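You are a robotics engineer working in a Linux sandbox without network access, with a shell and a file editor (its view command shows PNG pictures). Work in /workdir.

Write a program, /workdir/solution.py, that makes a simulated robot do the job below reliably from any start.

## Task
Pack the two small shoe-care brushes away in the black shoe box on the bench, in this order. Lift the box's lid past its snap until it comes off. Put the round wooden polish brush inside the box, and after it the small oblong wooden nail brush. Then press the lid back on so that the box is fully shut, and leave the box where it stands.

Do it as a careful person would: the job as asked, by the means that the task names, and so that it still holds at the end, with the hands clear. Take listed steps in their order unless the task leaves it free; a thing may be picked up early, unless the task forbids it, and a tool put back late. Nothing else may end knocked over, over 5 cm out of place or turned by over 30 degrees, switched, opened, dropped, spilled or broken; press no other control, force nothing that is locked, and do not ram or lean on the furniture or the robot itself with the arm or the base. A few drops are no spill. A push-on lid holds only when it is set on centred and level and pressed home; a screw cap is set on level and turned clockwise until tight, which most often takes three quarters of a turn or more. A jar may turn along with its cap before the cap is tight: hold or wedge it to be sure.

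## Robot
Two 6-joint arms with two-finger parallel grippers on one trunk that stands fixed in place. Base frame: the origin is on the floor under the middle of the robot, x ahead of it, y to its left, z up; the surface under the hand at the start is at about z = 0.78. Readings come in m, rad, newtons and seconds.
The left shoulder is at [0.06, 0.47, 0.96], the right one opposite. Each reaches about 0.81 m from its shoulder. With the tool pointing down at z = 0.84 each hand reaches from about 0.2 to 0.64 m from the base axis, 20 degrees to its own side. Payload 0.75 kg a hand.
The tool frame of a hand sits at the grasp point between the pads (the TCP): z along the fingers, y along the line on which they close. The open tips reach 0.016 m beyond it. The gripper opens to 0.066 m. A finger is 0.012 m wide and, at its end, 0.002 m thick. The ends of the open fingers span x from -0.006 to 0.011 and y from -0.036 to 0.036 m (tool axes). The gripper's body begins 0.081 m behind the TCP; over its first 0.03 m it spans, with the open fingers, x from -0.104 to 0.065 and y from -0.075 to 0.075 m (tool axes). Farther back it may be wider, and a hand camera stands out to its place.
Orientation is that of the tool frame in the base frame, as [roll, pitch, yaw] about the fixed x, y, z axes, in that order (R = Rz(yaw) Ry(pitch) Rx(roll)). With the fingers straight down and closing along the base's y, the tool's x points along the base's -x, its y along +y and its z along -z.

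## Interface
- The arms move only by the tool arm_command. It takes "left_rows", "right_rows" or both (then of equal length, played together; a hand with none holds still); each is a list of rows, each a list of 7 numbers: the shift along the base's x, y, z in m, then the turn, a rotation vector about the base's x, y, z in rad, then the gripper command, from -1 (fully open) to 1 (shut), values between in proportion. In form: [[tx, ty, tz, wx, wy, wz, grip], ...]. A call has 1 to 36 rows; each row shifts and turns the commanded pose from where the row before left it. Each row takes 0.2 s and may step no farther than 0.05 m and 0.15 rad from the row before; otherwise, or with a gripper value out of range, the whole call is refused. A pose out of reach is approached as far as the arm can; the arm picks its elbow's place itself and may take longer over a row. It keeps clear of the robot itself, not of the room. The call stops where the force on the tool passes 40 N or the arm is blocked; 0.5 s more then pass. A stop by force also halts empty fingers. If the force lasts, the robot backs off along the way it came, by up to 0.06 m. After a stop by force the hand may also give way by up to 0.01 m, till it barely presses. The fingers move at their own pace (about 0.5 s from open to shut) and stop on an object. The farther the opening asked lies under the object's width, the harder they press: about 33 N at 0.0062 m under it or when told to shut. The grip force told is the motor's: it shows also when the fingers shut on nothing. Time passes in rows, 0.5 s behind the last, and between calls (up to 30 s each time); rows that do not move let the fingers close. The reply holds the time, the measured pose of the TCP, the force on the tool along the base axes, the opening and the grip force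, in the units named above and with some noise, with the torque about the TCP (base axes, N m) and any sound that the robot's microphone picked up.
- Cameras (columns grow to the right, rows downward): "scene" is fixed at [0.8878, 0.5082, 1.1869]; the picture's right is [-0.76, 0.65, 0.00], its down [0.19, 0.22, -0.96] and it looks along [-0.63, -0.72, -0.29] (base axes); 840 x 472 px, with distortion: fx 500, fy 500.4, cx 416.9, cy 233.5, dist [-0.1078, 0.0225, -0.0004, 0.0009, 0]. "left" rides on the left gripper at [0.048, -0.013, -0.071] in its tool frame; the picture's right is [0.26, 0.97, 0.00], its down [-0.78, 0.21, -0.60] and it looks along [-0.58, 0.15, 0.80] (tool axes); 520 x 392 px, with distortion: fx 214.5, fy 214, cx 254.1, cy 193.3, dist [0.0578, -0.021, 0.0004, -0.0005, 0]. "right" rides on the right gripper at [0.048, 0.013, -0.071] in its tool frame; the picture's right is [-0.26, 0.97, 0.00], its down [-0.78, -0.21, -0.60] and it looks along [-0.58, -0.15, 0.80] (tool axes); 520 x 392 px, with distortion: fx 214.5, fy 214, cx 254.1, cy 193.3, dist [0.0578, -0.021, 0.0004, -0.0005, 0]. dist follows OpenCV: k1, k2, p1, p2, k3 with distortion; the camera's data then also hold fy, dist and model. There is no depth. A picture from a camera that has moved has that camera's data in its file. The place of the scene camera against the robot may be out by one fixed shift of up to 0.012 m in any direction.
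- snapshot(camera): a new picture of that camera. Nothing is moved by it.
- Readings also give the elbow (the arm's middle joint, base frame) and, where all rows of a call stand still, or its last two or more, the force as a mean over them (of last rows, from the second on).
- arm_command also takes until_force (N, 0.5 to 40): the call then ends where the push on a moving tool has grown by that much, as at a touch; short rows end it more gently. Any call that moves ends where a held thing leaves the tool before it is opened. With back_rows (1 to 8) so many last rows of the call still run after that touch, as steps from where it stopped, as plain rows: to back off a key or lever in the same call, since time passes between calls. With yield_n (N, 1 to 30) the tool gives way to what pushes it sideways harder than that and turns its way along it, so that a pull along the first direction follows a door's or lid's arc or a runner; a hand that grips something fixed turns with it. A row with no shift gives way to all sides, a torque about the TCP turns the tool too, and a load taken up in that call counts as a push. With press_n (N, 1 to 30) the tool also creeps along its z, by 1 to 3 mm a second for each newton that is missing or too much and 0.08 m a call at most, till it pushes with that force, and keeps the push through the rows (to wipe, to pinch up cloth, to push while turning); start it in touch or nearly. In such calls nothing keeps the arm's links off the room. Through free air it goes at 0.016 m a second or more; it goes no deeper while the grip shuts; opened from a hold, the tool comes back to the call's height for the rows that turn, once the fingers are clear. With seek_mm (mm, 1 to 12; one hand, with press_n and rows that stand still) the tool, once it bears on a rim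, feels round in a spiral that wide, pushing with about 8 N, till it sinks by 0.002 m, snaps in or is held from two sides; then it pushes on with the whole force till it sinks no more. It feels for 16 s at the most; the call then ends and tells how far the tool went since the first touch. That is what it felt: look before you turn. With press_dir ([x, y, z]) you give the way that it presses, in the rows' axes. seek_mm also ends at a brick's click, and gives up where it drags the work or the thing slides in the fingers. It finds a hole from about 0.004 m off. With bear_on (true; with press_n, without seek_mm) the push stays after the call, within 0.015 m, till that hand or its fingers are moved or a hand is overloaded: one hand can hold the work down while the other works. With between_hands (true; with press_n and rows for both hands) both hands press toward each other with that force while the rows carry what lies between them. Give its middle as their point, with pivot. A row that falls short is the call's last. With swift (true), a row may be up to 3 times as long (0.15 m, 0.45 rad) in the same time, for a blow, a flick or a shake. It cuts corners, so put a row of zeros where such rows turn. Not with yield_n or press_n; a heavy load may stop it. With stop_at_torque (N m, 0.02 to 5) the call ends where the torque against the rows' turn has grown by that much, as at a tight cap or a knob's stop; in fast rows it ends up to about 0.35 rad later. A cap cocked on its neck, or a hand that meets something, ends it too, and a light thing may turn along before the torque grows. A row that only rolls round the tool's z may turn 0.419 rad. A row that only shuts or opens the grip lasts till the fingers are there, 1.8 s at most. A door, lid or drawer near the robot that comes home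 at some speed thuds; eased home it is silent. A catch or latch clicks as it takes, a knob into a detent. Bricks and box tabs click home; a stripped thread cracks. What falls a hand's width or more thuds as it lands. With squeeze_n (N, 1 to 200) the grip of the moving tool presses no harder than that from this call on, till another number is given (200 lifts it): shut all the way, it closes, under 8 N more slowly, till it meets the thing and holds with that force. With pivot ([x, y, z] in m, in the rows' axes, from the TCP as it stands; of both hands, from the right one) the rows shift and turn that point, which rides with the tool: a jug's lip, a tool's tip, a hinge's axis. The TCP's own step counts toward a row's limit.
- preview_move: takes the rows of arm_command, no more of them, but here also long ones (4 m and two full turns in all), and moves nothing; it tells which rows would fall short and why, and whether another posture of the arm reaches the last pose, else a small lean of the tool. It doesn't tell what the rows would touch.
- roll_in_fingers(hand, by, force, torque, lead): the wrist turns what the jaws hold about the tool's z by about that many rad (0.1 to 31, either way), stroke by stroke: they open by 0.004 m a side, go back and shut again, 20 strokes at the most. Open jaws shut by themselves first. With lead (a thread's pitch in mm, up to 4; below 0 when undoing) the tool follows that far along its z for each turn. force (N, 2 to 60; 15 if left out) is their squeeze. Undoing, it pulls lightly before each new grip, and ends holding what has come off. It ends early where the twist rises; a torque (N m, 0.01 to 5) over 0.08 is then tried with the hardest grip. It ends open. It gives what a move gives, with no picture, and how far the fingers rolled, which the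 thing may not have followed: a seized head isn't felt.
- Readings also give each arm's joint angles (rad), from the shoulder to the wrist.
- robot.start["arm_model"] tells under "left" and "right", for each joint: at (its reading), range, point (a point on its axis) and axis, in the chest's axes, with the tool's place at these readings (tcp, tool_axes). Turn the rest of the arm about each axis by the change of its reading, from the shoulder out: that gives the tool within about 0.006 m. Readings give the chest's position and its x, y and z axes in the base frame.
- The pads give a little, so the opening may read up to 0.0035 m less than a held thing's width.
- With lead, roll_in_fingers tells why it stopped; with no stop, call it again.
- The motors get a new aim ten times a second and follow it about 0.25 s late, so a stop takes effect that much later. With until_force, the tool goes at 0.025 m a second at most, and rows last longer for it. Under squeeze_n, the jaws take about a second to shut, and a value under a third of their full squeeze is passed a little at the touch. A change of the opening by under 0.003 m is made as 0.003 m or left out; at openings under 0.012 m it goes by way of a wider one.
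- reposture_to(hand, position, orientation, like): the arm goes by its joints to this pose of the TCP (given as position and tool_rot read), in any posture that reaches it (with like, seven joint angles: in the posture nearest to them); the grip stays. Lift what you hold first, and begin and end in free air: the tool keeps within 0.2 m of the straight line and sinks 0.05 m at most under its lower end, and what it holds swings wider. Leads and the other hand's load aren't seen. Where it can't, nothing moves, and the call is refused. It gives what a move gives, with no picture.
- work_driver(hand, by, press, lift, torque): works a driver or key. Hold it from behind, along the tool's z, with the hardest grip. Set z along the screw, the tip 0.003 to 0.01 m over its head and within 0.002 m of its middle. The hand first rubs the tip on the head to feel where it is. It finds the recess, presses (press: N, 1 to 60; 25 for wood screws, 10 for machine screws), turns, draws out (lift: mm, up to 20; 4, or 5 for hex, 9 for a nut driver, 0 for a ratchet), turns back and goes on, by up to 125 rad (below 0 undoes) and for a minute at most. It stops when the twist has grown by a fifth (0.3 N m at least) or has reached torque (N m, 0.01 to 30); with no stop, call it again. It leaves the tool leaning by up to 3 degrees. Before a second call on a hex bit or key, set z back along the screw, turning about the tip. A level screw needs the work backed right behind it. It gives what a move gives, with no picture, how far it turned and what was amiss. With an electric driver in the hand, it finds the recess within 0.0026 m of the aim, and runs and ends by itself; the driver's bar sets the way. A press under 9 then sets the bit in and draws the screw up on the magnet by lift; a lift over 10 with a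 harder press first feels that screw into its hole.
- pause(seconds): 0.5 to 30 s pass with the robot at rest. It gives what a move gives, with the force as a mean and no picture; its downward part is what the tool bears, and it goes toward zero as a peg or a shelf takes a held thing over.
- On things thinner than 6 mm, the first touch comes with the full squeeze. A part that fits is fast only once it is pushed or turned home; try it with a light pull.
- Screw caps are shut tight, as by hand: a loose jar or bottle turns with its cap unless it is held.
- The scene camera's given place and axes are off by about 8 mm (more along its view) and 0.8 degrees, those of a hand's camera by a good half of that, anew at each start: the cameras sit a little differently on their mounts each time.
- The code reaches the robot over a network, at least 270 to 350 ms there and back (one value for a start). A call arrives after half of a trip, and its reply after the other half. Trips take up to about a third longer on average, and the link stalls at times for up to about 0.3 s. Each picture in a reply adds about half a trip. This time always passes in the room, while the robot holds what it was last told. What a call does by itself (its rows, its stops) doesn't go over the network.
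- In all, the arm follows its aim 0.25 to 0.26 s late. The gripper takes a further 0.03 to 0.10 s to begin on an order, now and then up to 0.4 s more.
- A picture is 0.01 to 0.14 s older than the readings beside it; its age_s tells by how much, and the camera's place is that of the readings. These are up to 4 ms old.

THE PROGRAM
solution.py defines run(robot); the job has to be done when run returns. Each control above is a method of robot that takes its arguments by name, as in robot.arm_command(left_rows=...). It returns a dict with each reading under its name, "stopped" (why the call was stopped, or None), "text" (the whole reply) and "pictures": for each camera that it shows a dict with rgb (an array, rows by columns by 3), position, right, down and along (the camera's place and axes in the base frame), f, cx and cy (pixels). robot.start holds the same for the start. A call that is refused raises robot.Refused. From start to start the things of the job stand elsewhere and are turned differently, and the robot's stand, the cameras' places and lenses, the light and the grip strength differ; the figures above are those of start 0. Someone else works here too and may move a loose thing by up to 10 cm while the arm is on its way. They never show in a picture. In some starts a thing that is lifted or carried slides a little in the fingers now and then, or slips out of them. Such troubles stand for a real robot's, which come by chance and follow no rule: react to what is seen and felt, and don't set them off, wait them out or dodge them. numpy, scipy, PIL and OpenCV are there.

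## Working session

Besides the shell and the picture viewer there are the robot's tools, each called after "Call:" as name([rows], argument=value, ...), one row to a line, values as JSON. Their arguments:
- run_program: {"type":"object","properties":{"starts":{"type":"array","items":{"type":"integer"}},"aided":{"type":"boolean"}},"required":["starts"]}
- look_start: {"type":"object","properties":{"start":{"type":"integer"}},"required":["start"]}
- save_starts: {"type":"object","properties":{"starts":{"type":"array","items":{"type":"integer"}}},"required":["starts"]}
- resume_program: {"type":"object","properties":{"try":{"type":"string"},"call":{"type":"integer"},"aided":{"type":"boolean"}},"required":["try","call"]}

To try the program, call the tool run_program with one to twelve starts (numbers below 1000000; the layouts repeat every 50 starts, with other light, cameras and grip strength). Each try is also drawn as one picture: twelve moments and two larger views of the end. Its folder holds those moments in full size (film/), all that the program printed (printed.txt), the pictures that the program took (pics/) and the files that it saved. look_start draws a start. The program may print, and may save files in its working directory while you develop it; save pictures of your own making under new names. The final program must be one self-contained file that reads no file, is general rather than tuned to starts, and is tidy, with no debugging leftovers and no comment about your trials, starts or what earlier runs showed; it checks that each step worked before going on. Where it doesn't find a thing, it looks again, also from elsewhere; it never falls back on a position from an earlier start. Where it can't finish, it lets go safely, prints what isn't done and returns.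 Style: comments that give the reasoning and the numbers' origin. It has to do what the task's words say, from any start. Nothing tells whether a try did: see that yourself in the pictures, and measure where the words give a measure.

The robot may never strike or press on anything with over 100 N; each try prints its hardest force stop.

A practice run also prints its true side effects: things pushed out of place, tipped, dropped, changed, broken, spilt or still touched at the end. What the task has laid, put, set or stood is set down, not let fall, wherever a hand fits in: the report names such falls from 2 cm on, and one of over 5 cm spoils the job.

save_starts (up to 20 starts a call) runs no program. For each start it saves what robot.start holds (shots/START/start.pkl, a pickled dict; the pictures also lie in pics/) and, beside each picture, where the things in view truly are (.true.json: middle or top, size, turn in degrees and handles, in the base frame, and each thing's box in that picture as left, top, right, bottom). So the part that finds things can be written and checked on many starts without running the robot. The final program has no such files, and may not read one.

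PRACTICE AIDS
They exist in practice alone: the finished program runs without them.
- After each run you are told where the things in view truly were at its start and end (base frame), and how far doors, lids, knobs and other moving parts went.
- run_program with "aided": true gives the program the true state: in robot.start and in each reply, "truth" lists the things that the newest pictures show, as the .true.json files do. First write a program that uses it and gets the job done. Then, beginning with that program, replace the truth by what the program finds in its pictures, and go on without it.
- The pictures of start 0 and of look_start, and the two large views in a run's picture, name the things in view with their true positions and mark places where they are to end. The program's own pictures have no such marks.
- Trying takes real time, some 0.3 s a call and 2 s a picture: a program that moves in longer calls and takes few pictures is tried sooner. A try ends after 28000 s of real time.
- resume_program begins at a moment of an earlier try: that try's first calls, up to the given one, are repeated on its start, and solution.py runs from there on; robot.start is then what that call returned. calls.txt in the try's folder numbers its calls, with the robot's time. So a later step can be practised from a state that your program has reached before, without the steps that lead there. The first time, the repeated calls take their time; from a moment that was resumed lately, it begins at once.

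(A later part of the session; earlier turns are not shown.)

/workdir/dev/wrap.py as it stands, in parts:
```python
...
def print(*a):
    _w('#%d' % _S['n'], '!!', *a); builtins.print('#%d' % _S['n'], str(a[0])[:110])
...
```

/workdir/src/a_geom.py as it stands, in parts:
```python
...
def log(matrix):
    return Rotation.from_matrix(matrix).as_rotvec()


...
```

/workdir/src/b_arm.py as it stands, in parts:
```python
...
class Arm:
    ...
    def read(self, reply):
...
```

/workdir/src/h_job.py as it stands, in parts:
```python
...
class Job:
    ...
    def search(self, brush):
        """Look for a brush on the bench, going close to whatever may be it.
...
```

```bash
cd /workdir; sed -n 300,520p src/h_job.py; cat dev/x_fun.py; cat dev/wrap.py
```

```text
            self.eyes.box_may_have_moved(0.005, 0.02)
            right.gap = FULL_OPENING

    def lay_lid_astride(self):
        """Lift the lid and lay it down anew; if it lies too far left to be pinched, push it back first."""
        if shift_of(self.lid) < -0.003:
            self.push_lid(1)
        else:
            self.lift_lid()

    def open_box(self):
        for _ in range(5):
            while self.snapped:
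                if not self.squeezes:
                    raise Setback("the lid's snap does not give")
                self.pry(self.squeezes.pop(0))
            self.find_lid()
            if self.been_off and shift_of(self.lid) > ASIDE - 0.012:
                return
            if self.been_off and ends_down(self.lid)[0] and self.lid is not SHUT:
                self.slide_lid_aside()
            else:
                self.lay_lid_astride()
        raise Setback("the lid does not come aside")

    def close_box(self):
        pushes = 0
        for _ in range(8):
            self.find_lid()
            if self.lid is SHUT:
                if self.snapped:
                    return
                self.press_lid()
            elif pushes < 3 and (ends_down(self.lid)[0] or shift_of(self.lid) > 2 * SET_DOWN):
                self.push_lid(-1)
                pushes += 1
            else:
                self.lay_lid_astride()
                pushes = 0
        raise Setback("the lid does not shut")

    # ------------------------------------------------------------ the brushes

    def left_view(self):
        shots = self.shoot(self.left)
        self.eyes.look(shots)
        view = self.eyes.view(shots[0])
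        view.cover((self.box * self.lid).at(LID_PART[0]), 3)
        return view

    def bench_view(self):
        view = self.left_view()
        view.cover(self.box.at(BOX_PART[0]), 3)
        return view

    def see_in_box(self, brush):
        """Whether the brush shows in the box; its pose is noted."""
        before = len(self.packed) - (brush in self.packed)
        x, y, _ = self.packed[brush].at(brush.middle) if brush in self.packed else 0.08 * Y
        spot, tried = self.box.at([np.clip(x, -0.07, 0.07), np.clip(y, 0.02, 0.13), 0.03]), []
        for _ in range(3):
            tried.append(self.eyes.viewpoint(self.left, spot, tried))
            self.travel({self.left: tried[-1]})
            view = self.left_view()
            view.free &= view.mask(self.box.at(cuboid([*BOX[:2] - 0.016, 0], BOX[2] * Z)), 1)
            finds = find_brushes(view, True, lambda point, margin: over_box(self.box, point, margin))
            own = [find for find in finds if find.brush is brush]
            if own:
                self.packed[brush] = self.box.inverse() * own[0].pose
            # Leaning on a wall or on the other one, a brush may be taken for the wrong kind.
            if own or len(finds) > before > 0:
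                return True
        return False

    def search(self, brush):
        """Look for a brush on the bench, going close to whatever may be it.

        Returns the find and posts for the other brush, or None.
        """
        hints, lookouts, examined, others = [], list(LOOKOUTS), [], []
        while hints or lookouts:
            if hints:
                examined.append(hints.pop(0))
                self.travel({self.left: self.eyes.viewpoint(self.left, examined[-1])})
            else:
                self.travel({self.left: Pose([*lookouts.pop(0), 1.04], DOWN)})
            view = self.bench_view()
            finds = find_brushes(view, False, on_bench)
            others += [find for find in finds if find.score > 0.66]
            for find in sorted(finds, key=lambda find: (find.brush is brush, find.score), reverse=True):
                sure = (find.score > 0.66 and find.visible(view) > 0.75
                        and np.linalg.norm(find.middle - view.camera.p) < 0.33)
                if sure and find.brush is brush:
                    return find, [post for other in others if apart(other.spot, find.spot) > 0.035
                                  for post in posts_for(other.brush, other.pose)]
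                if not sure and all(apart(find.spot, other) > 0.03 for other in examined + hints):
                    hints.insert(0 if find.brush is brush else len(hints), find.middle)
        return None

    def places(self, gap):
        posts = [post for brush, pose in self.packed.items() for post in posts_for(brush, self.box * pose)]
        # With the bench raised to the rim, nothing can be planned to straddle a wall.
        return Places(self.left, Ground(self.box, self.lid, posts, around=BOX[2]), gap)

    def pick(self, find, posts):
        """Grip a brush, looking again at each stage of the way down, and lift it."""
        left, brush = self.left, find.brush
        places = self.places(find.rest.width + 0.012)

        def plan(view=None):
            # Clutter is only guessed from its outline, so it must not rule out every grip.
            for others in (posts + (clutter(view, find) if view else []), posts):
                best = best_grip(left, find, Ground(self.box, self.lid, others), places, self.failed_grips)
                if best:
                    return best
            raise Setback(f"the {brush.name} cannot be reached")

        def again(within):
            view = self.bench_view()
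            new = follow(view, False, find, 0.025)
            if new.score < 0.57 * max(new.visible(view), 0.5) or apart(new.spot, find.spot) > within:
                self.failed_grips.append(grip)
                raise Setback(f"the {brush.name} is not where it was")
            return view, new

        grip = plan()
        self.travel({left: hovering(grip, 0.055)})
        view, find = again(0.03)
        grip = plan(view)
        self.body.move({left: left.route(hovering(grip, 0.025))}, step=0.015)
        _, close = again(0.015)
        grip, find = grip.shifted(close.middle - find.middle), close
        left.gap = min(find.rest.width + 0.024, FULL_OPENING)
        self.body.settle({left: [hovering(grip, 0.0), grip]}, step=0.008, within=0.003)
        self.body.set_gap(left, 0.0)
        if abs(left.opening - find.rest.width) > 0.008:
            self.body.set_gap(left, FULL_OPENING)
            self.failed_grips.append(grip)
            raise Setback(f"the fingers missed the {brush.name}")
        left.load, self.picked_at = left.pose.inverse() * find.pose, left.pose
        self.body.move({left: left.pose.shifted(0.04 * Z)}, step=0.012)

    def put(self, brush):
        """Set the held brush down in the box."""
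        left, held = self.left, self.left.load
        gap = left.opening + 0.014
        place = self.box.inverse() * self.places(gap).best(brush, held)
        above = Pose([*place.p[:2], 0.205], place.R)
        try:
            self.travel({left: self.box * above})
            self.check_box()
            self.body.settle({left: self.box * above}, within=0.003)
            self.body.move({left: self.box * place.shifted(0.015 * Z)}, step=0.012)
            self.body.move({left: self.box * place}, step=0.005, touching=True)
            self.body.set_gap(left, gap)
        finally:
            # Let go or slipped, a brush that left the hand over the box has most likely gone inside.
            if not left.load and over_box(self.box, left.pose.at(held.p)):
                self.packed[brush] = self.box.inverse() * left.pose * held
            self.body.move({left: raised(left.pose)}, step=0.015, touching=True)
            self.eyes.box_may_have_moved(0.008, 0.03)

    def pack(self, brush):
        left = self.left
        if not left.load:
            left.gap = FULL_OPENING
            found = self.search(brush)
            if not found:
                # In the box it may lie out of sight, under the lid or behind a wall.
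                if brush in self.packed or (self.picked_at and self.see_in_box(brush)):
                    return
                raise Setback(f"the {brush.name} was not found")
            self.packed.pop(brush, None)
            self.pick(*found)
        self.put(brush)
        left.gap = FULL_OPENING
        if not self.see_in_box(brush):
            raise Setback(f"the {brush.name} is not seen in the box")

    # ------------------------------------------------------------ the whole

    def insist(self, step):
        """Try a step till it works, each time from what is then seen; tell whether it did."""
        for _ in range(10):
            try:
                if self.lost:
                    self.find_box()
                step()
                return True
            except (Setback, self.body.robot.Refused) as setback:
                print(f"Setback: {setback}")
        return False

    def leave(self):
        """Put back a brush that is still held, and take both hands clear."""
        if self.left.load:
            self.travel({self.left: self.picked_at.shifted(0.02 * Z)})
            self.body.move({self.left: self.picked_at}, step=0.005, touching=True)
            self.body.set_gap(self.left, FULL_OPENING)
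        self.body.move({arm: raised(arm.pose) for arm in self.body.arms})

    def work(self):
        steps = [("take the lid off", self.open_box),
                 (f"put the {ROUND.name} in", lambda: self.pack(ROUND)),
                 (f"put the {NAIL.name} in", lambda: self.pack(NAIL)),
                 ("press the lid back on", self.close_box)]
        while steps and self.insist(steps[0][1]):
            steps.pop(0)
        self.lost = False
        self.insist(self.leave)
        print("Not done: " + "; ".join(name for name, _ in steps) if steps else "Done.")


def run(robot):
    Job(robot).work()
KEEP=False
OLD=FUNNEL
NEW=[(-0.014,0.022,5,9,0),(-0.014,-0.003,5,9,0),(0.007,-0.003,5,9,0),(0.008,-0.008,6,0,0),(0.004,-0.019,7,0,0),(0,-0.029,6.5,0,0)]
class Job(Job):
    err=(0,0)
    def holding_lid(self,x,z,pitch,roll,yaw):
        return super().holding_lid(x+self.err[0],z,pitch,roll,yaw+self.err[1])
    def work(self):
        global FUNNEL
        self.find_box()
        while self.snapped: self.pry(18)
        self.find_lid(); o=''
        for name,F in (('N',NEW),('O',OLD)):
          for err in ((-.004,-2),(.004,2),(-.004,2),(.004,-2)):
            for k in range(5):
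                if self.lid is SHUT: break
                self.err=(0,0); FUNNEL=NEW
                try: self.push_lid(-1) if ends_down(self.lid)[0] else self.lift_lid()
                except Setback as s: _w('setback',s)
                self.find_lid()
            self.err=err; FUNNEL=F; _w('#%d'%_S['n'],'VARIANT',name,err)
            try: self.lift_lid()
            except Setback as s: o+='!'
            self.find_lid(); o+=' %s%s:%s'%(name,err,'ok' if ends_down(self.lid)[0] else 'BAD'); _w('RESULT',o)
        builtins.print(o)


# ======== practice-only logging (not part of the final program)
import pickle, traceback, builtins, os, sys
_run, _fit, _find, _sight, _Job, _play = run, fit_outlines, find_brushes, Eyes.sight, Job, Body.play
_log = open('log.txt', 'w'); _S = dict(n=0, truth={}, job=None, rec=[], img=0, t=0)
np.set_printoptions(precision=3, suppress=True, linewidth=220)
def _w(*a): builtins.print(*a, file=_log, flush=True)
_ALL = ('box lid', 'shoe box', 'round polish brush', 'nail brush'); _last = {}
def _tr(names=('box lid', 'shoe box'), changed=False):
    T = _S['truth']; o = ''
    for n in names:
        if n in T:
            t = T[n]; x = ' %s[%.0f %.0f %.0f y%.0f t%.0f %.0f-%.0f]' % (n.split()[-1 if 'box' in n else 0], *(1000 * np.array(t['centre'])), t['yaw'], t['tilt'], *(1000 * np.array(t['foot_top_z'])))
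            if not changed or _last.get(n) != x: o += x
            if changed: _last[n] = x
    return o
def _arms(arms):
    return ' '.join('%s%s F%s o%.1f/%.0f' % (a.side[0].upper(), np.round(a.pose.p * 1000).astype(int), np.round(a.force).astype(int), a.opening * 1000, a.grip_force) for a in arms)
def _where():
    f = sys._getframe(2); names = []
    while f:
        if isinstance(f.f_locals.get('self'), _Job) and f.f_code.co_name not in ('work', 'insist', '<lambda>', '<genexpr>'): names.append(f.f_code.co_name)
        f = f.f_back
    return '<'.join(names[:2])
def print(*a):
    _w('#%d' % _S['n'], '!!', *a); builtins.print('#%d' % _S['n'], str(a[0])[:110])
def _p(self, commands, *a, **k):
    try: return _play(self, commands, *a, **k)
    finally: _w('#%d' % _S['n'], '%.0fs' % _S['t'], _where(), _arms(commands), '|', _tr(_ALL, True))
Body.play = _p
_move = Body.move
def _m(self, goals, *a, **k):
    _move(self, goals, *a, **k)
    if k.get('touching'):
        for arm, g in goals.items():
            d = (g[-1] if isinstance(g, list) else g).minus(arm.pose); _w('#%d' % _S['n'], '   miss', np.round(d[:3] * 1000).astype(int), np.round(np.degrees(d[3:]), 1))
Body.move = _m
class _Robot:
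    def __init__(s, r): s._r = r; s.start = r.start; s.Refused = r.Refused; s._note(r.start)
    def _note(s, r):
        for t in r.get('truth') or []: _S['truth'][t['name']] = t
        _S['t'] = r.get('time', _S['t'])
        x = [l for l in r['text'].split('\n') if l and not l.startswith(('left_', 'right_', 'chest', 'time', 'It is shown', 'left joints', 'right joints', 'stops so far'))]
        if x and _S['n'] and 'time' in r: _w('#%d' % _S['n'], '>>', [l[:200] for l in x])
    def __getattr__(s, name):
        def call(**k):
            r = getattr(s._r, name)(**k); _S['n'] += 1; s._note(r); return r
        return call
def _save(im, tag):
    _S['img'] += 1; name = '%03d_%d_%s' % (_S['n'], _S['img'], tag)
    cv2.putText(im, name, (4, 14), 0, 0.5, (0, 255, 255), 1); cv2.imwrite('v' + name + '.jpg', im, [1, 88])
def _bgr(v): return np.ascontiguousarray((255 * (v.rgb[..., ::-1] / 255.) ** .65).astype(np.uint8))
def fit_outlines(views, things, movers):
    f = _fit(views, things, movers); _S['last'] = (views, things)
    if len(things[0].parts) == 2 and things[0].parts[0][0][:, 2].max() < .05: _w('#%d' % _S['n'], '   mount', f.hits, np.round(f.shares, 2), np.round(f.state, 1))
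    return f
def overlay(v, things):
    im = _bgr(v); own, P, O, matt = outlines(v, things)
    S, free, wrong = edge_strengths(v, P, O * np.linalg.norm(P - v.camera.p, axis=1, keepdims=True) / v.K[0, 0], matt, 3)
    for u, st, fr, ow, wr in zip(v.pixels(P), S, free, own, wrong):
        if fr: cv2.circle(im, (int(u[0] * 4), int(u[1] * 4)), 10 if wr else 5, ((255, 255, 0) if ow else (0, 255, 0)) if st[2:5].max() > .1 and abs(st.argmax() - 3) < 2 else ((255, 0, 255) if ow else (0, 0, 255)), -1, cv2.LINE_AA, 2)
    return im
def _s(self, shots, *a, **k):
    if _S.get('shots') is not shots:
        _S['id'] = 0
        _S['rec'].append(dict(n=_S['n'], shots=[s._replace(arm=s.arm.side)._asdict() for s in shots], a=a, k=k, box=self.box, lid=self.lid, cov=self.covariance.copy(), loads={m.side: m.load for m in self.body.arms},
                          offsets={m.side: m.offset for m in self.body.arms}, mounts={m.side: p for m, p in self.mounts.items()}, truth=dict(_S['truth']), arms={m.side: (m.reading, m.J) for m in self.body.arms}))
        _S['best'] = -1
    _S['shots'] = shots
    s = _sight(self, shots, *a, **k); views, things = _S['last']
    if s.merit <= _S['best']: return s
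    _S['best'] = s.merit
    o = 'box %s y%.1f' % (np.round(s.box.p[:2] * 1000), np.degrees(log(s.box.R)[2]))
    if s.lid is not None:
        h = self.body.right; lid = h.reading.plus(h.J @ s.offsets[h]) * s.lid if h.load else s.box * s.lid; rel = (s.box * SHUT).inverse() * lid
        o += ' lid/seat %s %s' % (np.round(rel.p * 1000), np.round(np.degrees(log(rel.R)), 1))
    for sh in shots[-2:]:
        d = sh.J @ (s.offsets[sh.arm] - sh.arm.offset); o += ' d%s %s %.1f' % (sh.arm.side[0], np.round(d[:3] * 1000), np.degrees(np.linalg.norm(d[3:])))
    _w('#%d' % _S['n'], '   sight', s.hits.astype(int), np.round(s.shares, 2), 's%.1f' % s.surprise, o, '|', _tr(_ALL, True))
    for v, sh in list(zip(views, shots))[-2:]:
        _save(overlay(v, things), sh.arm.side)
    return s
Eyes.sight = _s
def _note(view, F, tag):
    im = _bgr(view); o = ''
    for f in F:
        for m, c in zip(silhouette(view, f.brush, f.pose), ((0, 255, 0), (255, 0, 255))): cv2.drawContours(im, cv2.findContours(m.copy(), 0, 1)[0], -1, c, 1)
        o += ' %s%d %s y%.0f s%.2f v%.2f' % (f.brush.name[:4], [r is f.rest for r in f.brush.rests].index(True), np.round(f.spot * 1000), f.yaw, f.score, f.visible(view))
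    _w('#%d' % _S['n'], '   brushes' + tag, o); _save(im, 'brush')
def find_brushes(view, *a, **k):
    F = _find(view, *a, **k); _note(view, F, ''); return F
_follow = follow
def follow(view, in_box, find, reach):
    f = _follow(view, in_box, find, reach)
    if reach > 0.01: _note(view, [f], '~')
    return f
_best = Places.best
def _b(self, brush, held):
    p = _best(self, brush, held); b = p * held
    _w('#%d' % _S['n'], '   place hand', np.round(p.p * 1000), 'brush', np.round(b.at(brush.middle) * 1000), 'tilt %.0f' % np.degrees(np.arccos(b.R[2, 2])), 'stretch %.3f' % self.arm.stretch(p.p, p.R)); return p
Places.best = _b
class Job(_Job):
    def __init__(self, robot):
        super().__init__(robot); _S['job'] = self
    def pack(self, brush):
        if UPTO != 'lid': super().pack(brush)
def _plain(x):
    if isinstance(x, Pose): return ('Pose', x.p, x.R)
    if isinstance(x, dict): return {k: _plain(v) for k, v in x.items()}
    if isinstance(x, (list, tuple)): return [_plain(v) for v in x]
    return x
def run(robot):
    try: _run(_Robot(robot))
    except Exception:
        _w(traceback.format_exc()); builtins.print('CRASH', traceback.format_exc()[-300:])
    _w('end', _tr(_ALL))
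    if KEEP: pickle.dump(_plain(_S['rec']), open('rec.pkl', 'wb'))
KEEP = True
UPTO = None
```

```bash
cd /workdir; sh dev/lg.sh 029_start14 140 205 210 | grep -v brushes | head -120; cat dev/lg.sh
```

```text
RESULT N(-0.004, -2):ok
RESULT N(-0.004, -2):ok N(0.004, 2):ok
RESULT N(-0.004, -2):ok N(0.004, 2):ok N(-0.004, 2):ok
#141 sight [58 68] [0.84 0.88] s1.3 box [486 -125] y1.3 lid/seat [0 0 0] [-0 0 -0.1] | 
#141 VARIANT N (0.004, -2)
#142 247s pinch_lid R[490 -314 884] F[3 -1 4] | 
#143 sight [60] [0.83] s1.8 box [486 -126] y1.4 | 
#144 249s pinch_lid R[490 -299 883] F[11 -3 -8] | 
#145 250s pinch_lid R[489 -299 886] F[-2 1 -8] | 
#146 251s pinch_lid R[490 -299 886] F[9 0 -2] | 
#147 253s pinch_lid R[490 -290 884] F[-2 -1 2] | 
#147 miss [0 0 1] [-0.1 -0.3 0.4]
#149 sight [129] [0.86] s0.6 box [485 -126] y1.2 | 
#150 256s pinch_lid R[491 -290 884] F[-2 -2 2] o34.7/34 | lid[497 -119 883 y-88 t0 865-902] box[497 -119 838 y-87 t0]
#151 260s lift_lid R[482 -325 951] F[16 -1 -10] o34.7/33 | lid[493 -155 965 y-89 t11 918-1012] box[497 -118 838 y-87 t0]
#151 miss [1 -1 0] [0.2 0 -0.3]
#153 sight [96 115] [0.81 0.78] s3.3 box [484 -126] y1.6 lid/seat [-5 -32 80] [5 -9.7 -1.9] | lid[492 -155 965 y-89 t11 918-1012]
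#154 262s lift_lid R[478 -328 936] F[4 1 4] o34.7/33 | lid[489 -155 952 y-89 t10 906-997]
#155 265s lift_lid R[478 -328 909] F[-12 1 5] o34.7/33 | lid[491 -155 925 y-90 t10 880-971]
#155 miss [0 0 0] [-0 0.1 0.2]
#156 267s lift_lid R[498 -327 909] F[-14 1 6] o34.7/34 | lid[509 -154 924 y-89 t9 880-969] box[512 -119 838 y-88 t0] round[607 60 811 y28 t0 780-842]
#156 miss [1 0 0] [0 -0.4 0.1]
#157 269s lift_lid R[502 -327 906] F[-15 1 7] o34.7/33 | lid[511 -154 923 y-89 t5 889-957]
#157 miss [1 -1 -2] [0.2 1.2 -0.2]
#158 271s lift_lid R[500 -327 898] F[1 1 9] o34.8/33 | lid[510 -155 922 y-89 t9 877-968] round[607 60 811 y27 t0 780-842]
#158 miss [-1 -1 -7] [-0.6 2.5 0.4]
#159 273s lift_lid R[499 -328 890] F[7 0 9] o35.5/33 | lid[509 -156 918 y-88 t11 864-972]
#159 miss [-4 0 -9] [-0.5 3 0.8]
#160 274s let_lid_go R[494 -328 881] F[3 -1 5] | lid[509 -156 911 y-88 t12 858-965]
#161 277s let_lid_go R[495 -354 875] F[-14 4 6] | lid[506 -162 910 y-87 t12 857-964]
#161 miss [0 1 0] [-0 0.2 -0 ]
#162 278s lift_lid R[495 -354 875] F[-13 4 6] | 
#163 280s draw_back R[494 -370 875] F[-14 3 7] | 
#163 miss [1 1 0] [0.2 -0.3 -0.1]
#164 282s draw_back R[495 -415 874] F[-15 5 6] | 
#164 miss [0 1 1] [-0.1 -0.3 -0 ]
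#165 284s travel L[352 5 1074] F[6 -10 2] R[493 -399 905] F[-14 2 5] | 
#167 sight [44 0] [0.65 0 ] s2.7 box [501 -123] y1.6 lid/seat [-0 -0 0] [-0 -0 0] | 
#167 sight [62 0] [0.72 0 ] s2.9 box [501 -121] y1.3 lid/seat [0 -42 13] [6.8 -0 -0 ] | 
#167 sight [63 0] [0.72 0 ] s3.0 box [501 -121] y1.4 lid/seat [-0 -47 13] [6.8 -0 -0 ] | 
#167 sight [53 40] [0.56 0.44] s2.5 box [501 -121] y2.4 lid/seat [-15 -44 35] [4.8 -4.2 -3.3] | 
#167 sight [60 78] [0.67 0.89] s2.6 box [499 -124] y0.6 lid/seat [-6 -43 28] [6.6 -9 0.9] | 
#167 sight [61 79] [0.68 0.88] s2.5 box [499 -124] y0.6 lid/seat [-6 -42 27] [6.6 -9.1 0.9] | 
#167 sight [64 79] [0.7 0.87] s2.5 box [498 -125] y0.5 lid/seat [-6 -42 28] [6.6 -9.1 1 ] | 
RESULT N(-0.004, -2):ok N(0.004, 2):ok N(-0.004, 2):ok N(0.004, -2):BAD
#168 290s pinch_lid R[496 -354 892] F[-15 2 6] | 
#169 sight [55] [0.67] s0.5 box [499 -124] y0.6 | 
#170 292s pinch_lid R[500 -340 893] F[-2 -1 -2] | 
#171 294s pinch_lid R[497 -322 891] F[12 -3 -10] | 
#171 miss [1 -2 4] [0.2 -0.4 -0 ]
#173 sight [153] [0.84] s0.6 box [499 -124] y0.7 | 
#174 298s pinch_lid R[498 -323 892] F[8 -1 -3] o35.0/33 | lid[505 -162 910 y-87 t12 858-963]
#175 301s lift_lid R[489 -314 948] F[17 -2 -9] o33.7/28 | lid[501 -151 950 y-89 t9 917-983]
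#175 miss [0 0 3] [0.3 -0.5 -0.2]
#177 sight [68 64] [0.78 0.53] s1.3 box [500 -126] y0.3 lid/seat [-12 -29 75] [3.9 -8.8 0.3] | lid[501 -150 950 y-88 t9 916-983]
#177 sight [66 88] [0.76 0.71] s0.8 box [499 -124] y0.5 lid/seat [-10 -30 66] [0.2 -8.8 -0 ] | 
#178 303s lift_lid R[482 -317 934] F[3 0 3] o33.7/28 | lid[495 -152 938 y-89 t9 903-974]
#179 305s lift_lid R[482 -318 912] F[-12 2 8] o33.7/29 | lid[497 -153 920 y-89 t9 883-958]
#179 miss [0 -1 -3] [-0.5 -0.5 0.4]
#180 307s lift_lid R[501 -316 910] F[-15 2 8] o34.0/30 | lid[508 -151 918 y-87 t7 882-954] box[516 -121 838 y-89 t0]
#180 miss [2 -2 0] [-0.3 -1.4 -0.3]
#181 310s lift_lid R[506 -318 907] F[-14 2 8] o33.7/29 | lid[512 -153 914 y-86 t3 887-941] box[517 -121 840 y-89 t1 780-899]
#181 miss [1 -1 -3] [-0.2 1.4 -0.2]
#182 311s lift_lid R[503 -319 895] F[4 1 6] o33.7/28 | lid[512 -155 906 y-87 t4 876-935] box[511 -121 838 y-88 t0]
#182 miss [0 0 -2] [-0.7 0.5 0.5]
#183 313s lift_lid R[500 -319 886] F[0 1 8] o34.0/30 | lid[510 -156 901 y-88 t5 868-935] box[510 -122 838 y-88 t0]
#183 miss [-1 0 -3] [-0.8 0.4 0.7]
#184 315s let_lid_go R[498 -320 880] F[3 -1 4] | lid[510 -156 896 y-88 t7 859-932]
#185 317s let_lid_go R[497 -344 875] F[-15 4 6] | 
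#185 miss [1 0 0] [-0.1 0.3 -0.2]
#186 319s lift_lid R[498 -345 875] F[-13 3 6] | 
#187 320s draw_back R[496 -360 874] F[-14 3 5] | 
#187 miss [1 0 1] [0.1 -0.3 -0.1]
#188 322s draw_back R[495 -404 873] F[-14 6 5] | 
#188 miss [2 0 0] [0 -0.1 -0 ]
#189 324s travel L[366 6 1074] F[-2 3 3] R[501 -398 906] F[-10 2 5] | 
#191 sight [49 0] [0.77 0 ] s0.9 box [497 -130] y0.7 lid/seat [0 -0 0] [-0.1 -0 0 ] | 
#191 sight [74 79] [0.73 0.87] s0.7 box [497 -128] y0.8 lid/seat [0 -33 14] [6.6 -0 0.1] | 
#191 sight [75 78] [0.74 0.87] s0.6 box [497 -128] y0.8 lid/seat [0 -34 15] [6.3 0 0 ] | 
#192 331s travel R[501 -368 911] F[3 0 5] | 
#194 sight [162] [0.75] s1.3 box [498 -127] y1.0 | 
#195 334s push_lid R[502 -342 891] F[3 -1 5] o0.0/26 | 
#196 336s push_lid R[500 -298 885] F[-5 -2 3] o0.0/26 | lid[510 -119 883 y-88 t0 865-901] box[510 -119 838 y-88 t0]
#196 miss [1 1 2] [0.2 -0.8 1 ]
#197 341s push_lid R[499 -293 876] F[-1 -1 -9] o0.0/26 | lid[510 -117 885 y-88 t1 865-906] box[510 -118 838 y-88 t0] round[608 61 811 y27 t0 780-842]
#197 miss [1 1 3] [0 -0.7 0.3]
#198 343s draw_back R[497 -309 873] F[15 2 -7] o0.0/26 | lid[510 -117 883 y-88 t0 865-901] box[510 -117 838 y-88 t0]
#198 miss [2 0 3] [0.2 -0.2 -0.1]
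#199 344s draw_back R[498 -353 873] F[-16 2 2] o0.0/26 | 
#199 miss [1 -1 1] [0.1 -0.1 -0.2]
#200 350s travel L[360 7 1065] F[12 -17 6] R[504 -399 904] F[-15 4 6] | 
#202 sight [64 66] [0.93 0.86] s1.3 box [498 -121] y0.5 lid/seat [0 0 1] [-0 -0 0] | 
#202 VARIANT O (-0.004, -2)
#203 353s pinch_lid R[498 -308 883] F[4 -1 5] | 
#204 sight [59] [0.81] s1.9 box [497 -122] y0.6 | 
#205 355s pinch_lid R[499 -295 885] F[-12 0 5] | 
RESULT N(-0.004, -2):ok N(0.004, 2):ok N(-0.004, 2):ok N(0.004, -2):BAD O(-0.004, -2):BAD
RESULT N(-0.004, -2):ok N(0.004, 2):ok N(-0.004, 2):ok N(0.004, -2):BAD O(-0.004, -2):BAD O(0.004, 2):ok
Traceback (most recent call last):
 File "solution.py", line 1808, in run
 try: _run(_Robot(robot))
 ~~~~^^^^^^^^^^^^^^^
 File "solution.py", line 1694, in run
 Job(robot).work()
 ~~~~~~~~~~~~~~~^^
 File "solution.py", line 1838, in work
 self.find_lid(); o+=' %s%s:%s'%(name,err,'ok' if ends_down(self.lid)[0] else 'BAD'); _w('RESULT',o)
 ~~~~~~~~~~~~~^^
 File "solution.py", line 1356, in find_lid
 raise Setback("the lid is not seen on the box")
>.Setback: the lid is not seen on the box

end lid[509 -241 870 y-85 t28 780-961] box[493 -69 838 y-85 t0] round[616 76 811 y18 t0 780-842] nail[572 170 797 y-169 t0 780-814]
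#!/bin/sh
# compact log: lg.sh run from to
sed -e 's/   */ /g' -e 's/\[ /[/g' -e 's/\. / /g' -e 's/\.\]/]/g' -e 's/ d[lr] \[[^]]*\] [0-9.]*//g' -e 's/<[a-z_]*//' -e 's/ o6[56]\.[0-9]\/0//g' -e 's/ 780-896//' /workdir/runs/$1/log.txt | awk -v a=${2:-0} -v b=${3:-9999} '{n=substr($1,2)+0; if ($1!~/^#/ || (n>=a && n<=b)) print}' | cut -c1-${4:-175}
```

```bash
cd /workdir; sh dev/lg.sh 029_start14 300 340 200 | grep -v -e brushes -e RESULT | head -60; echo; sh dev/lg.sh 029_start14 202 240 200 | grep -v -e brushes -e RESULT -e sight | head -50
```

```text
#301 sight [49 65] [0.71 0.84] s1.3 box [487 -88] y4.6 lid/seat [0 0 0] [-0 0 -0] | 
#301 VARIANT O (-0.004, 2)
#302 523s pinch_lid R[502 -274 883] F[4 -2 5] | 
#303 sight [60] [0.81] s0.9 box [487 -89] y4.7 | 
#304 525s pinch_lid R[502 -262 883] F[-3 0 -8] | 
#305 526s pinch_lid R[501 -262 884] F[17 -2 -11] | 
#306 528s pinch_lid R[499 -254 885] F[16 -2 -11] | lid[498 -83 883 y-84 t0 865-901] box[498 -83 838 y-85 t0]
#306 miss [1 2 0] [-0.1 -0.1 0.2]
#308 sight [109] [0.74] s0.5 box [487 -88] y4.7 | 
#309 530s pinch_lid R[500 -253 885] F[12 -1 -4] o34.7/33 | lid[498 -80 884 y-85 t0 865-902] box[498 -81 838 y-85 t0]
#310 534s lift_lid R[490 -289 950] F[-15 3 4] o34.7/33 | lid[472 -121 973 y-79 t11 921-1024] box[496 -80 838 y-84 t0]
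#310 miss [1 1 -1] [-0 -0.1 -0.5]
#312 sight [79 116] [0.92 0.87] s1.9 box [485 -84] y4.8 lid/seat [-26 -39 90] [8.1 -7.2 4.7] | lid[473 -121 973 y-79 t11 921-1025]
#313 537s lift_lid R[489 -285 932] F[3 -2 4] o34.7/33 | lid[472 -115 956 y-80 t11 904-1008]
#314 539s lift_lid R[489 -285 909] F[-15 0 7] o34.7/33 | lid[473 -115 931 y-80 t10 881-981]
#314 miss [0 -1 0] [0.4 0.1 -0.3]
#315 540s lift_lid R[497 -285 908] F[-15 1 6] o34.7/33 | lid[480 -115 931 y-80 t9 883-979]
#315 miss [2 1 -1] [-0.1 -0.4 -0.3]
#316 542s lift_lid R[506 -285 905] F[-16 0 9] o34.7/33 | lid[489 -115 929 y-79 t8 885-972] box[497 -79 840 y-84 t1 780-900]
#316 miss [0 1 -6] [-0.5 1.7 -0 ]
#317 544s lift_lid R[504 -285 896] F[9 -1 5] o34.8/33 | lid[491 -115 924 y-81 t10 877-972] box[495 -80 838 y-85 t0]
#317 miss [-3 0 -6] [-1 0.9 0.6]
#318 >> ['stopped in row 5 (right hand): the held thing left the tool; the commanded pose is now the measured one']
#318 546s lift_lid R[498 -286 880] F[-4 1 1] o0.0/26 | lid[499 -130 930 y-85 t27 841-1018] box[493 -72 838 y-85 t0]
#319 548s lift_lid R[498 -286 880] F[2 0 0] | lid[504 -189 917 y-85 t52 780-1055] box[493 -69 838 y-85 t0]
#320 550s draw_back R[501 -300 885] F[-16 2 7] | lid[506 -200 897 y-85 t41 780-1015]
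#320 miss [-2 -1 -5] [0.2 1.3 -1 ]
#321 551s draw_back R[510 -345 890] F[-16 3 6] | lid[509 -241 870 y-85 t28 780-961]
#321 miss [-3 0 -5] [0.4 1.3 -1.1]
#322 554s travel L[352 25 1074] F[-1 0 -7] R[508 -325 911] F[-13 0 4] | 
#324 sight [17 0] [0.27 0 ] s1.2 box [484 -78] y4.7 lid/seat [0 0 -0] [0 0 -0] | 
#324 sight [43 0] [0.54 0 ] s1.5 box [482 -74] y4.6 lid/seat [0 -44 13] [6.9 0 -0 ] | 
#324 sight [50 0] [0.62 0 ] s1.6 box [483 -74] y4.6 lid/seat [0 -63 11] [7.4 -0 -0 ] | 
#324 sight [65 0] [0.88 0 ] s1.5 box [482 -73] y4.6 lid/seat [0 -132 3] [10.4 0 -0 ] | 
#324 sight [71 0] [0.87 0 ] s1.6 box [481 -74] y4.3 lid/seat [-4 -92 33] [23 1.3 -3.4] | 
Traceback (most recent call last):
 File "solution.py", line 1808, in run
 try: _run(_Robot(robot))
 ~~~~^^^^^^^^^^^^^^^
 File "solution.py", line 1694, in run
 Job(robot).work()
 ~~~~~~~~~~~~~~~^^
 File "solution.py", line 1838, in work
 File "solution.py", line 1356, in find_lid
 raise Setback("the lid is not seen on the box")
>.Setback: the lid is not seen on the box

end lid[509 -241 870 y-85 t28 780-961] box[493 -69 838 y-85 t0] round[616 76 811 y18 t0 780-842] nail[572 170 797 y-169 t0 780-814]

#202 VARIANT O (-0.004, -2)
#203 353s pinch_lid R[498 -308 883] F[4 -1 5] | 
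#205 355s pinch_lid R[499 -295 885] F[-12 0 5] | 
#206 357s pinch_lid R[500 -285 885] F[-1 -2 -7] | 
#206 miss [-1 0 0] [-0 0.4 -0.1]
#209 360s pinch_lid R[501 -285 885] F[1 -1 -1] o34.8/33 | lid[509 -114 884 y-88 t0 865-902] box[509 -115 838 y-88 t0] round[608 63 811 y25 t0 780-842]
#210 363s lift_lid R[487 -322 948] F[10 0 -4] o34.8/33 | lid[492 -153 970 y-87 t10 920-1021] box[508 -113 838 y-88 t0] round[608 64 811 y25 t0 780-842]
#210 miss [0 0 1] [0.1 -0.2 -0.5]
#213 366s lift_lid R[487 -318 930] F[-1 -2 5] o34.7/33 | lid[494 -148 953 y-88 t10 903-1004]
#214 368s lift_lid R[487 -318 909] F[-14 1 5] o34.7/33 | lid[495 -148 932 y-88 t10 882-983]
#214 miss [0 0 0] [-0 -0.2 0 ]
#215 369s lift_lid R[494 -317 906] F[-15 0 6] o34.7/33 | lid[502 -148 930 y-88 t9 882-978]
#215 miss [1 0 0] [0.1 -0.1 0.1]
#216 371s lift_lid R[503 -318 902] F[-14 0 8] o34.7/33 | lid[508 -148 926 y-87 t8 882-970] box[511 -113 842 y-88 t3 780-904] round[609 64 811 y25 t0 780-842]
#216 miss [0 1 -4] [-0.2 1.7 -0.3]
#217 373s lift_lid R[500 -317 894] F[8 -1 5] o35.0/33 | lid[508 -147 923 y-88 t11 869-978] box[511 -113 841 y-88 t2 780-903] round[609 64 811 y26 t0 780-842]
#217 miss [-1 -1 -5] [-0.8 2.7 0.1]
#218 375s lift_lid R[495 -318 886] F[4 -2 5] o36.0/33 | lid[504 -148 923 y-87 t16 855-992] box[509 -114 838 y-88 t0]
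#218 miss [0 0 -5] [-1 2.4 -0 ]
#219 377s let_lid_go R[494 -318 880] F[-5 2 2] | lid[501 -139 910 y-87 t12 856-964] box[510 -98 838 y-88 t0] round[615 75 811 y18 t0 780-842]
#220 380s let_lid_go R[494 -343 876] F[-14 3 7] | lid[500 -139 910 y-87 t12 856-964] box[509 -98 838 y-88 t0]
#220 miss [1 0 -1] [0.2 0.3 -0.2]
#221 381s lift_lid R[494 -344 876] F[-13 4 6] | 
#222 383s draw_back R[494 -359 877] F[-14 4 6] | 
#222 miss [0 0 -1] [-0 0 -0.1]
#223 385s draw_back R[495 -404 878] F[-14 6 6] | 
#223 miss [0 0 -1] [0.1 -0.1 0.1]
#224 387s travel L[361 11 1071] F[-15 18 -10] R[500 -390 905] F[-16 2 5] | 
#227 393s pinch_lid R[490 -332 894] F[4 -1 4] | 
#229 395s pinch_lid R[490 -318 893] F[13 -2 -9] | 
#230 398s pinch_lid R[491 -301 896] F[14 -2 -11] | 
#230 miss [-1 -1 0] [-0.3 -0.4 0.3]
#233 400s pinch_lid R[490 -301 897] F[12 -2 -4] o34.7/33 | lid[501 -138 911 y-88 t9 866-957]
#234 404s lift_lid R[490 -292 949] F[-2 -2 -9] o33.7/33 | lid[497 -128 951 y-86 t10 916-985]
#234 miss [-1 -1 2] [0.1 -0.4 0.2]
#237 406s lift_lid R[479 -292 933] F[4 0 4] o33.7/33 | lid[490 -129 948 y-88 t10 902-994]
#238 408s lift_lid R[480 -294 908] F[-13 2 6] o33.5/33 | lid[490 -131 923 y-88 t10 877-970]
#238 miss [0 0 -1] [-0.1 0.1 -0 ]
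#239 411s lift_lid R[501 -293 906] F[-15 -1 7] o33.5/33 | lid[511 -130 920 y-87 t10 875-965] box[512 -98 838 y-87 t0] round[616 76 811 y18 t0 780-842]
#239 miss [0 -1 1] [-0.1 -0.1 0 ]
#240 413s lift_lid R[505 -293 902] F[-15 1 6] o33.3/33 | lid[513 -130 917 y-87 t5 885-949] box[513 -98 838 y-87 t0]
#240 miss [1 -1 1] [0 -0.1 -0.1]
Traceback (most recent call last):
 File "solution.py", line 1808, in run
 try: _run(_Robot(robot))
 ~~~~^^^^^^^^^^^^^^^
 File "solution.py", line 1694, in run
 Job(robot).work()
 ~~~~~~~~~~~~~~~^^
 File "solution.py", line 1838, in work
```

```bash
cd /workdir; cat > /tmp/fm.py <<'E'
import glob,re,sys
for d in sorted(glob.glob('runs/02[689]_*')):
    L=open(d+'/log.txt').read().split('\n'); cur=[]; var=''
    for i,l in enumerate(L):
        if 'VARIANT' in l: var=l.split('VARIANT')[1]
        if re.search(r's lift_lid',l) and i+1<len(L) and 'miss' in L[i+1]:
            m=re.findall(r'-?\d+\.?\d*',L[i+1].split('miss')[1]); o=re.search(r' o(\d+\.\d)',l).group(1); t=re.search(r'lid\[\S+ \S+ \S+ y\S+ t(\d+)',l)
            F=re.search(r'F\[(.*?)\]',l).group(1).split()[2]
            cur.append('z%s r%s o%s t%s'%(m[2],m[4],o,t.group(1) if t else '-'))
        if 'let_lid_go' in l and cur:
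            print(d[5:],var.replace(' ',''),' | '.join(cur[-3:])); cur=[]
E
python3 /tmp/fm.py
```

```text
026_start13  z0 r-0. o34.7 t8 | z-1 r-0.1 o34.7 t8 | z0 r0.4 o34.7 t6
026_start14  z-1 r0.2 o34.7 t7 | z1 r0.2 o34.7 t7 | z1 r0.2 o34.7 t6
026_start17  z-2 r-0.3 o34.8 t7 | z0 r0.1 o34.8 t7 | z-1 r-0. o34.8 t6
026_start17  z-1 r0.2 o34.8 t7 | z1 r0. o34.8 t7 | z-1 r0.3 o34.8 t6
026_start19  z0 r-0. o34.8 t8 | z0 r-0.2 o34.8 t8 | z0 r0.2 o34.8 t6
026_start19  z-3 r-0. o34.8 t5 | z-1 r0.5 o34.8 t5 | z-2 r-0.3 o34.8 t4
026_start6  z-3 r1.2 o34.9 t4 | z-3 r0.3 o34.7 t8 | z2 r0. o34.7 t6
026_start9  z0 r0.4 o35.0 t8 | z2 r0.3 o35.0 t8 | z1 r0.5 o35.0 t6
028_start0  z-1 r-0.1 o34.8 t8 | z1 r0. o34.8 t8 | z1 r-0. o34.8 t6
028_start1  z-1 r-0.1 o34.7 t8 | z-2 r0.1 o34.7 t8 | z-1 r0.3 o34.7 t6
028_start12  z-4 r1.6 o34.8 t9 | z-6 r2.1 o35.1 t11 | z-7 r2.7 o35.9 t13
028_start12  z-2 r1.1 o34.6 t5 | z1 r0.4 o34.6 t5 | z-2 r-0.4 o34.8 t5
028_start15  z0 r0.5 o34.7 t8 | z1 r0.3 o34.7 t8 | z1 r0.2 o34.7 t6
028_start16  z1 r0.5 o34.7 t8 | z2 r0. o34.7 t8 | z1 r0.3 o34.7 t6
028_start18  z-2 r0.5 o34.8 t8 | z0 r0.2 o34.8 t8 | z1 r0.2 o34.8 t7
028_start2  z-2 r0.2 o34.9 t8 | z0 r0.1 o34.9 t8 | z1 r0.2 o34.9 t6
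028_start4  z-2 r0.1 o35.0 t7 | z0 r-0.2 o35.0 t7 | z0 r0. o35.0 t6
028_start5  z-1 r0.4 o34.6 t8 | z1 r0.1 o34.6 t8 | z2 r-0.1 o34.6 t6
028_start64  z-1 r0.2 o34.6 t8 | z1 r0. o34.6 t8 | z1 r0.2 o34.6 t7
028_start69  z0 r-0.3 o34.8 t8 | z0 r-0.2 o34.8 t8 | z0 r-0.1 o34.8 t6
028_start7  z1 r-0.2 o34.9 t8 | z1 r0. o34.9 t8 | z2 r0.4 o34.9 t6
029_start13 N(-0.004,-2) z-1 r-0.4 o34.7 t5 | z-2 r0.2 o34.7 t6 | z-1 r-0. o34.7 t6
029_start13 N(0.004,2) z2 r-0.3 o34.7 t6 | z1 r-0.4 o34.7 t7 | z2 r-0.4 o34.7 t6
029_start13 N(-0.004,2) z1 r0.3 o34.7 t6 | z0 r0.1 o34.7 t7 | z1 r0.1 o34.7 t6
029_start13 N(0.004,-2) z-3 r1.6 o34.7 t6 | z-1 r0. o34.8 t7 | z0 r-0.1 o34.8 t6
029_start13 O(-0.004,-2) z0 r-0. o34.7 t8 | z0 r0.1 o34.7 t8 | z0 r0. o34.7 t6
029_start13 O(0.004,2) z-2 r0.6 o34.8 t8 | z-6 r0.5 o34.8 t10 | z2 r0.2 o34.7 t8
029_start13 O(-0.004,2) z-1 r-0.2 o33.7 t7 | z-2 r0.1 o33.6 t7 | z1 r0.1 o33.6 t6
029_start13 O(0.004,-2) z0 r-0.2 o34.8 t8 | z0 r-0.2 o34.8 t8 | z1 r0.1 o34.7 t6
029_start14 N(-0.004,-2) z-2 r1.4 o34.7 t6 | z0 r0. o34.7 t7 | z-1 r0. o34.7 t6
029_start14 N(0.004,2) z1 r0.1 o34.8 t6 | z-1 r0.2 o34.8 t7 | z1 r0.2 o34.8 t7
029_start14 N(-0.004,2) z0 r0.2 o34.7 t5 | z-1 r0.1 o34.7 t7 | z1 r0.2 o34.7 t6
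029_start14 N(0.004,-2) z-2 r1.2 o34.7 t5 | z-7 r2.5 o34.8 t9 | z-9 r3. o35.5 t11
029_start14 N(0.004,-2) z-3 r1.4 o33.7 t3 | z-2 r0.5 o33.7 t4 | z-3 r0.4 o34.0 t5
029_start14 O(-0.004,-2) z-4 r1.7 o34.7 t8 | z-5 r2.7 o35.0 t11 | z-5 r2.4 o36.0 t16
029_start14 O(-0.004,-2) z1 r-0.1 o33.3 t5 | z1 r0. o33.3 t6 | z0 r-0.3 o33.3 t6
029_start14 O(0.004,2) z-2 r0.4 o34.7 t8 | z-3 r0. o34.7 t12 | z2 r-0.2 o34.7 t10
029_start3 N(-0.004,-2) z-2 r1.4 o34.9 t6 | z-1 r0.2 o34.9 t6 | z0 r-0.3 o34.9 t6
029_start3 N(0.004,2) z2 r-0.3 o34.9 t5 | z0 r-0. o34.9 t7 | z2 r0.1 o34.9 t6
029_start3 N(-0.004,2) z0 r-0.1 o34.9 t6 | z-3 r0.4 o34.9 t7 | z0 r0.3 o34.9 t7
029_start3 N(0.004,-2) z1 r-0.2 o34.9 t5 | z-1 r0.2 o34.9 t7 | z-1 r0.1 o34.9 t6
029_start3 O(-0.004,-2) z-5 r1.7 o34.9 t9 | z-7 r2.5 o35.5 t11 | z-7 r2.6 o36.5 t14
029_start3 O(-0.004,-2) z0 r-0.4 o33.3 t8 | z-2 r0.4 o33.3 t9 | z0 r0.1 o33.3 t8
029_start3 O(-0.004,2) z-4 r1.7 o34.9 t9 | z-3 r0.1 o34.9 t8 | z0 r-0.1 o34.9 t6
029_start3 O(0.004,-2) z-1 r-0. o34.9 t8 | z-1 r0. o34.9 t8 | z-1 r0.1 o34.9 t7
```

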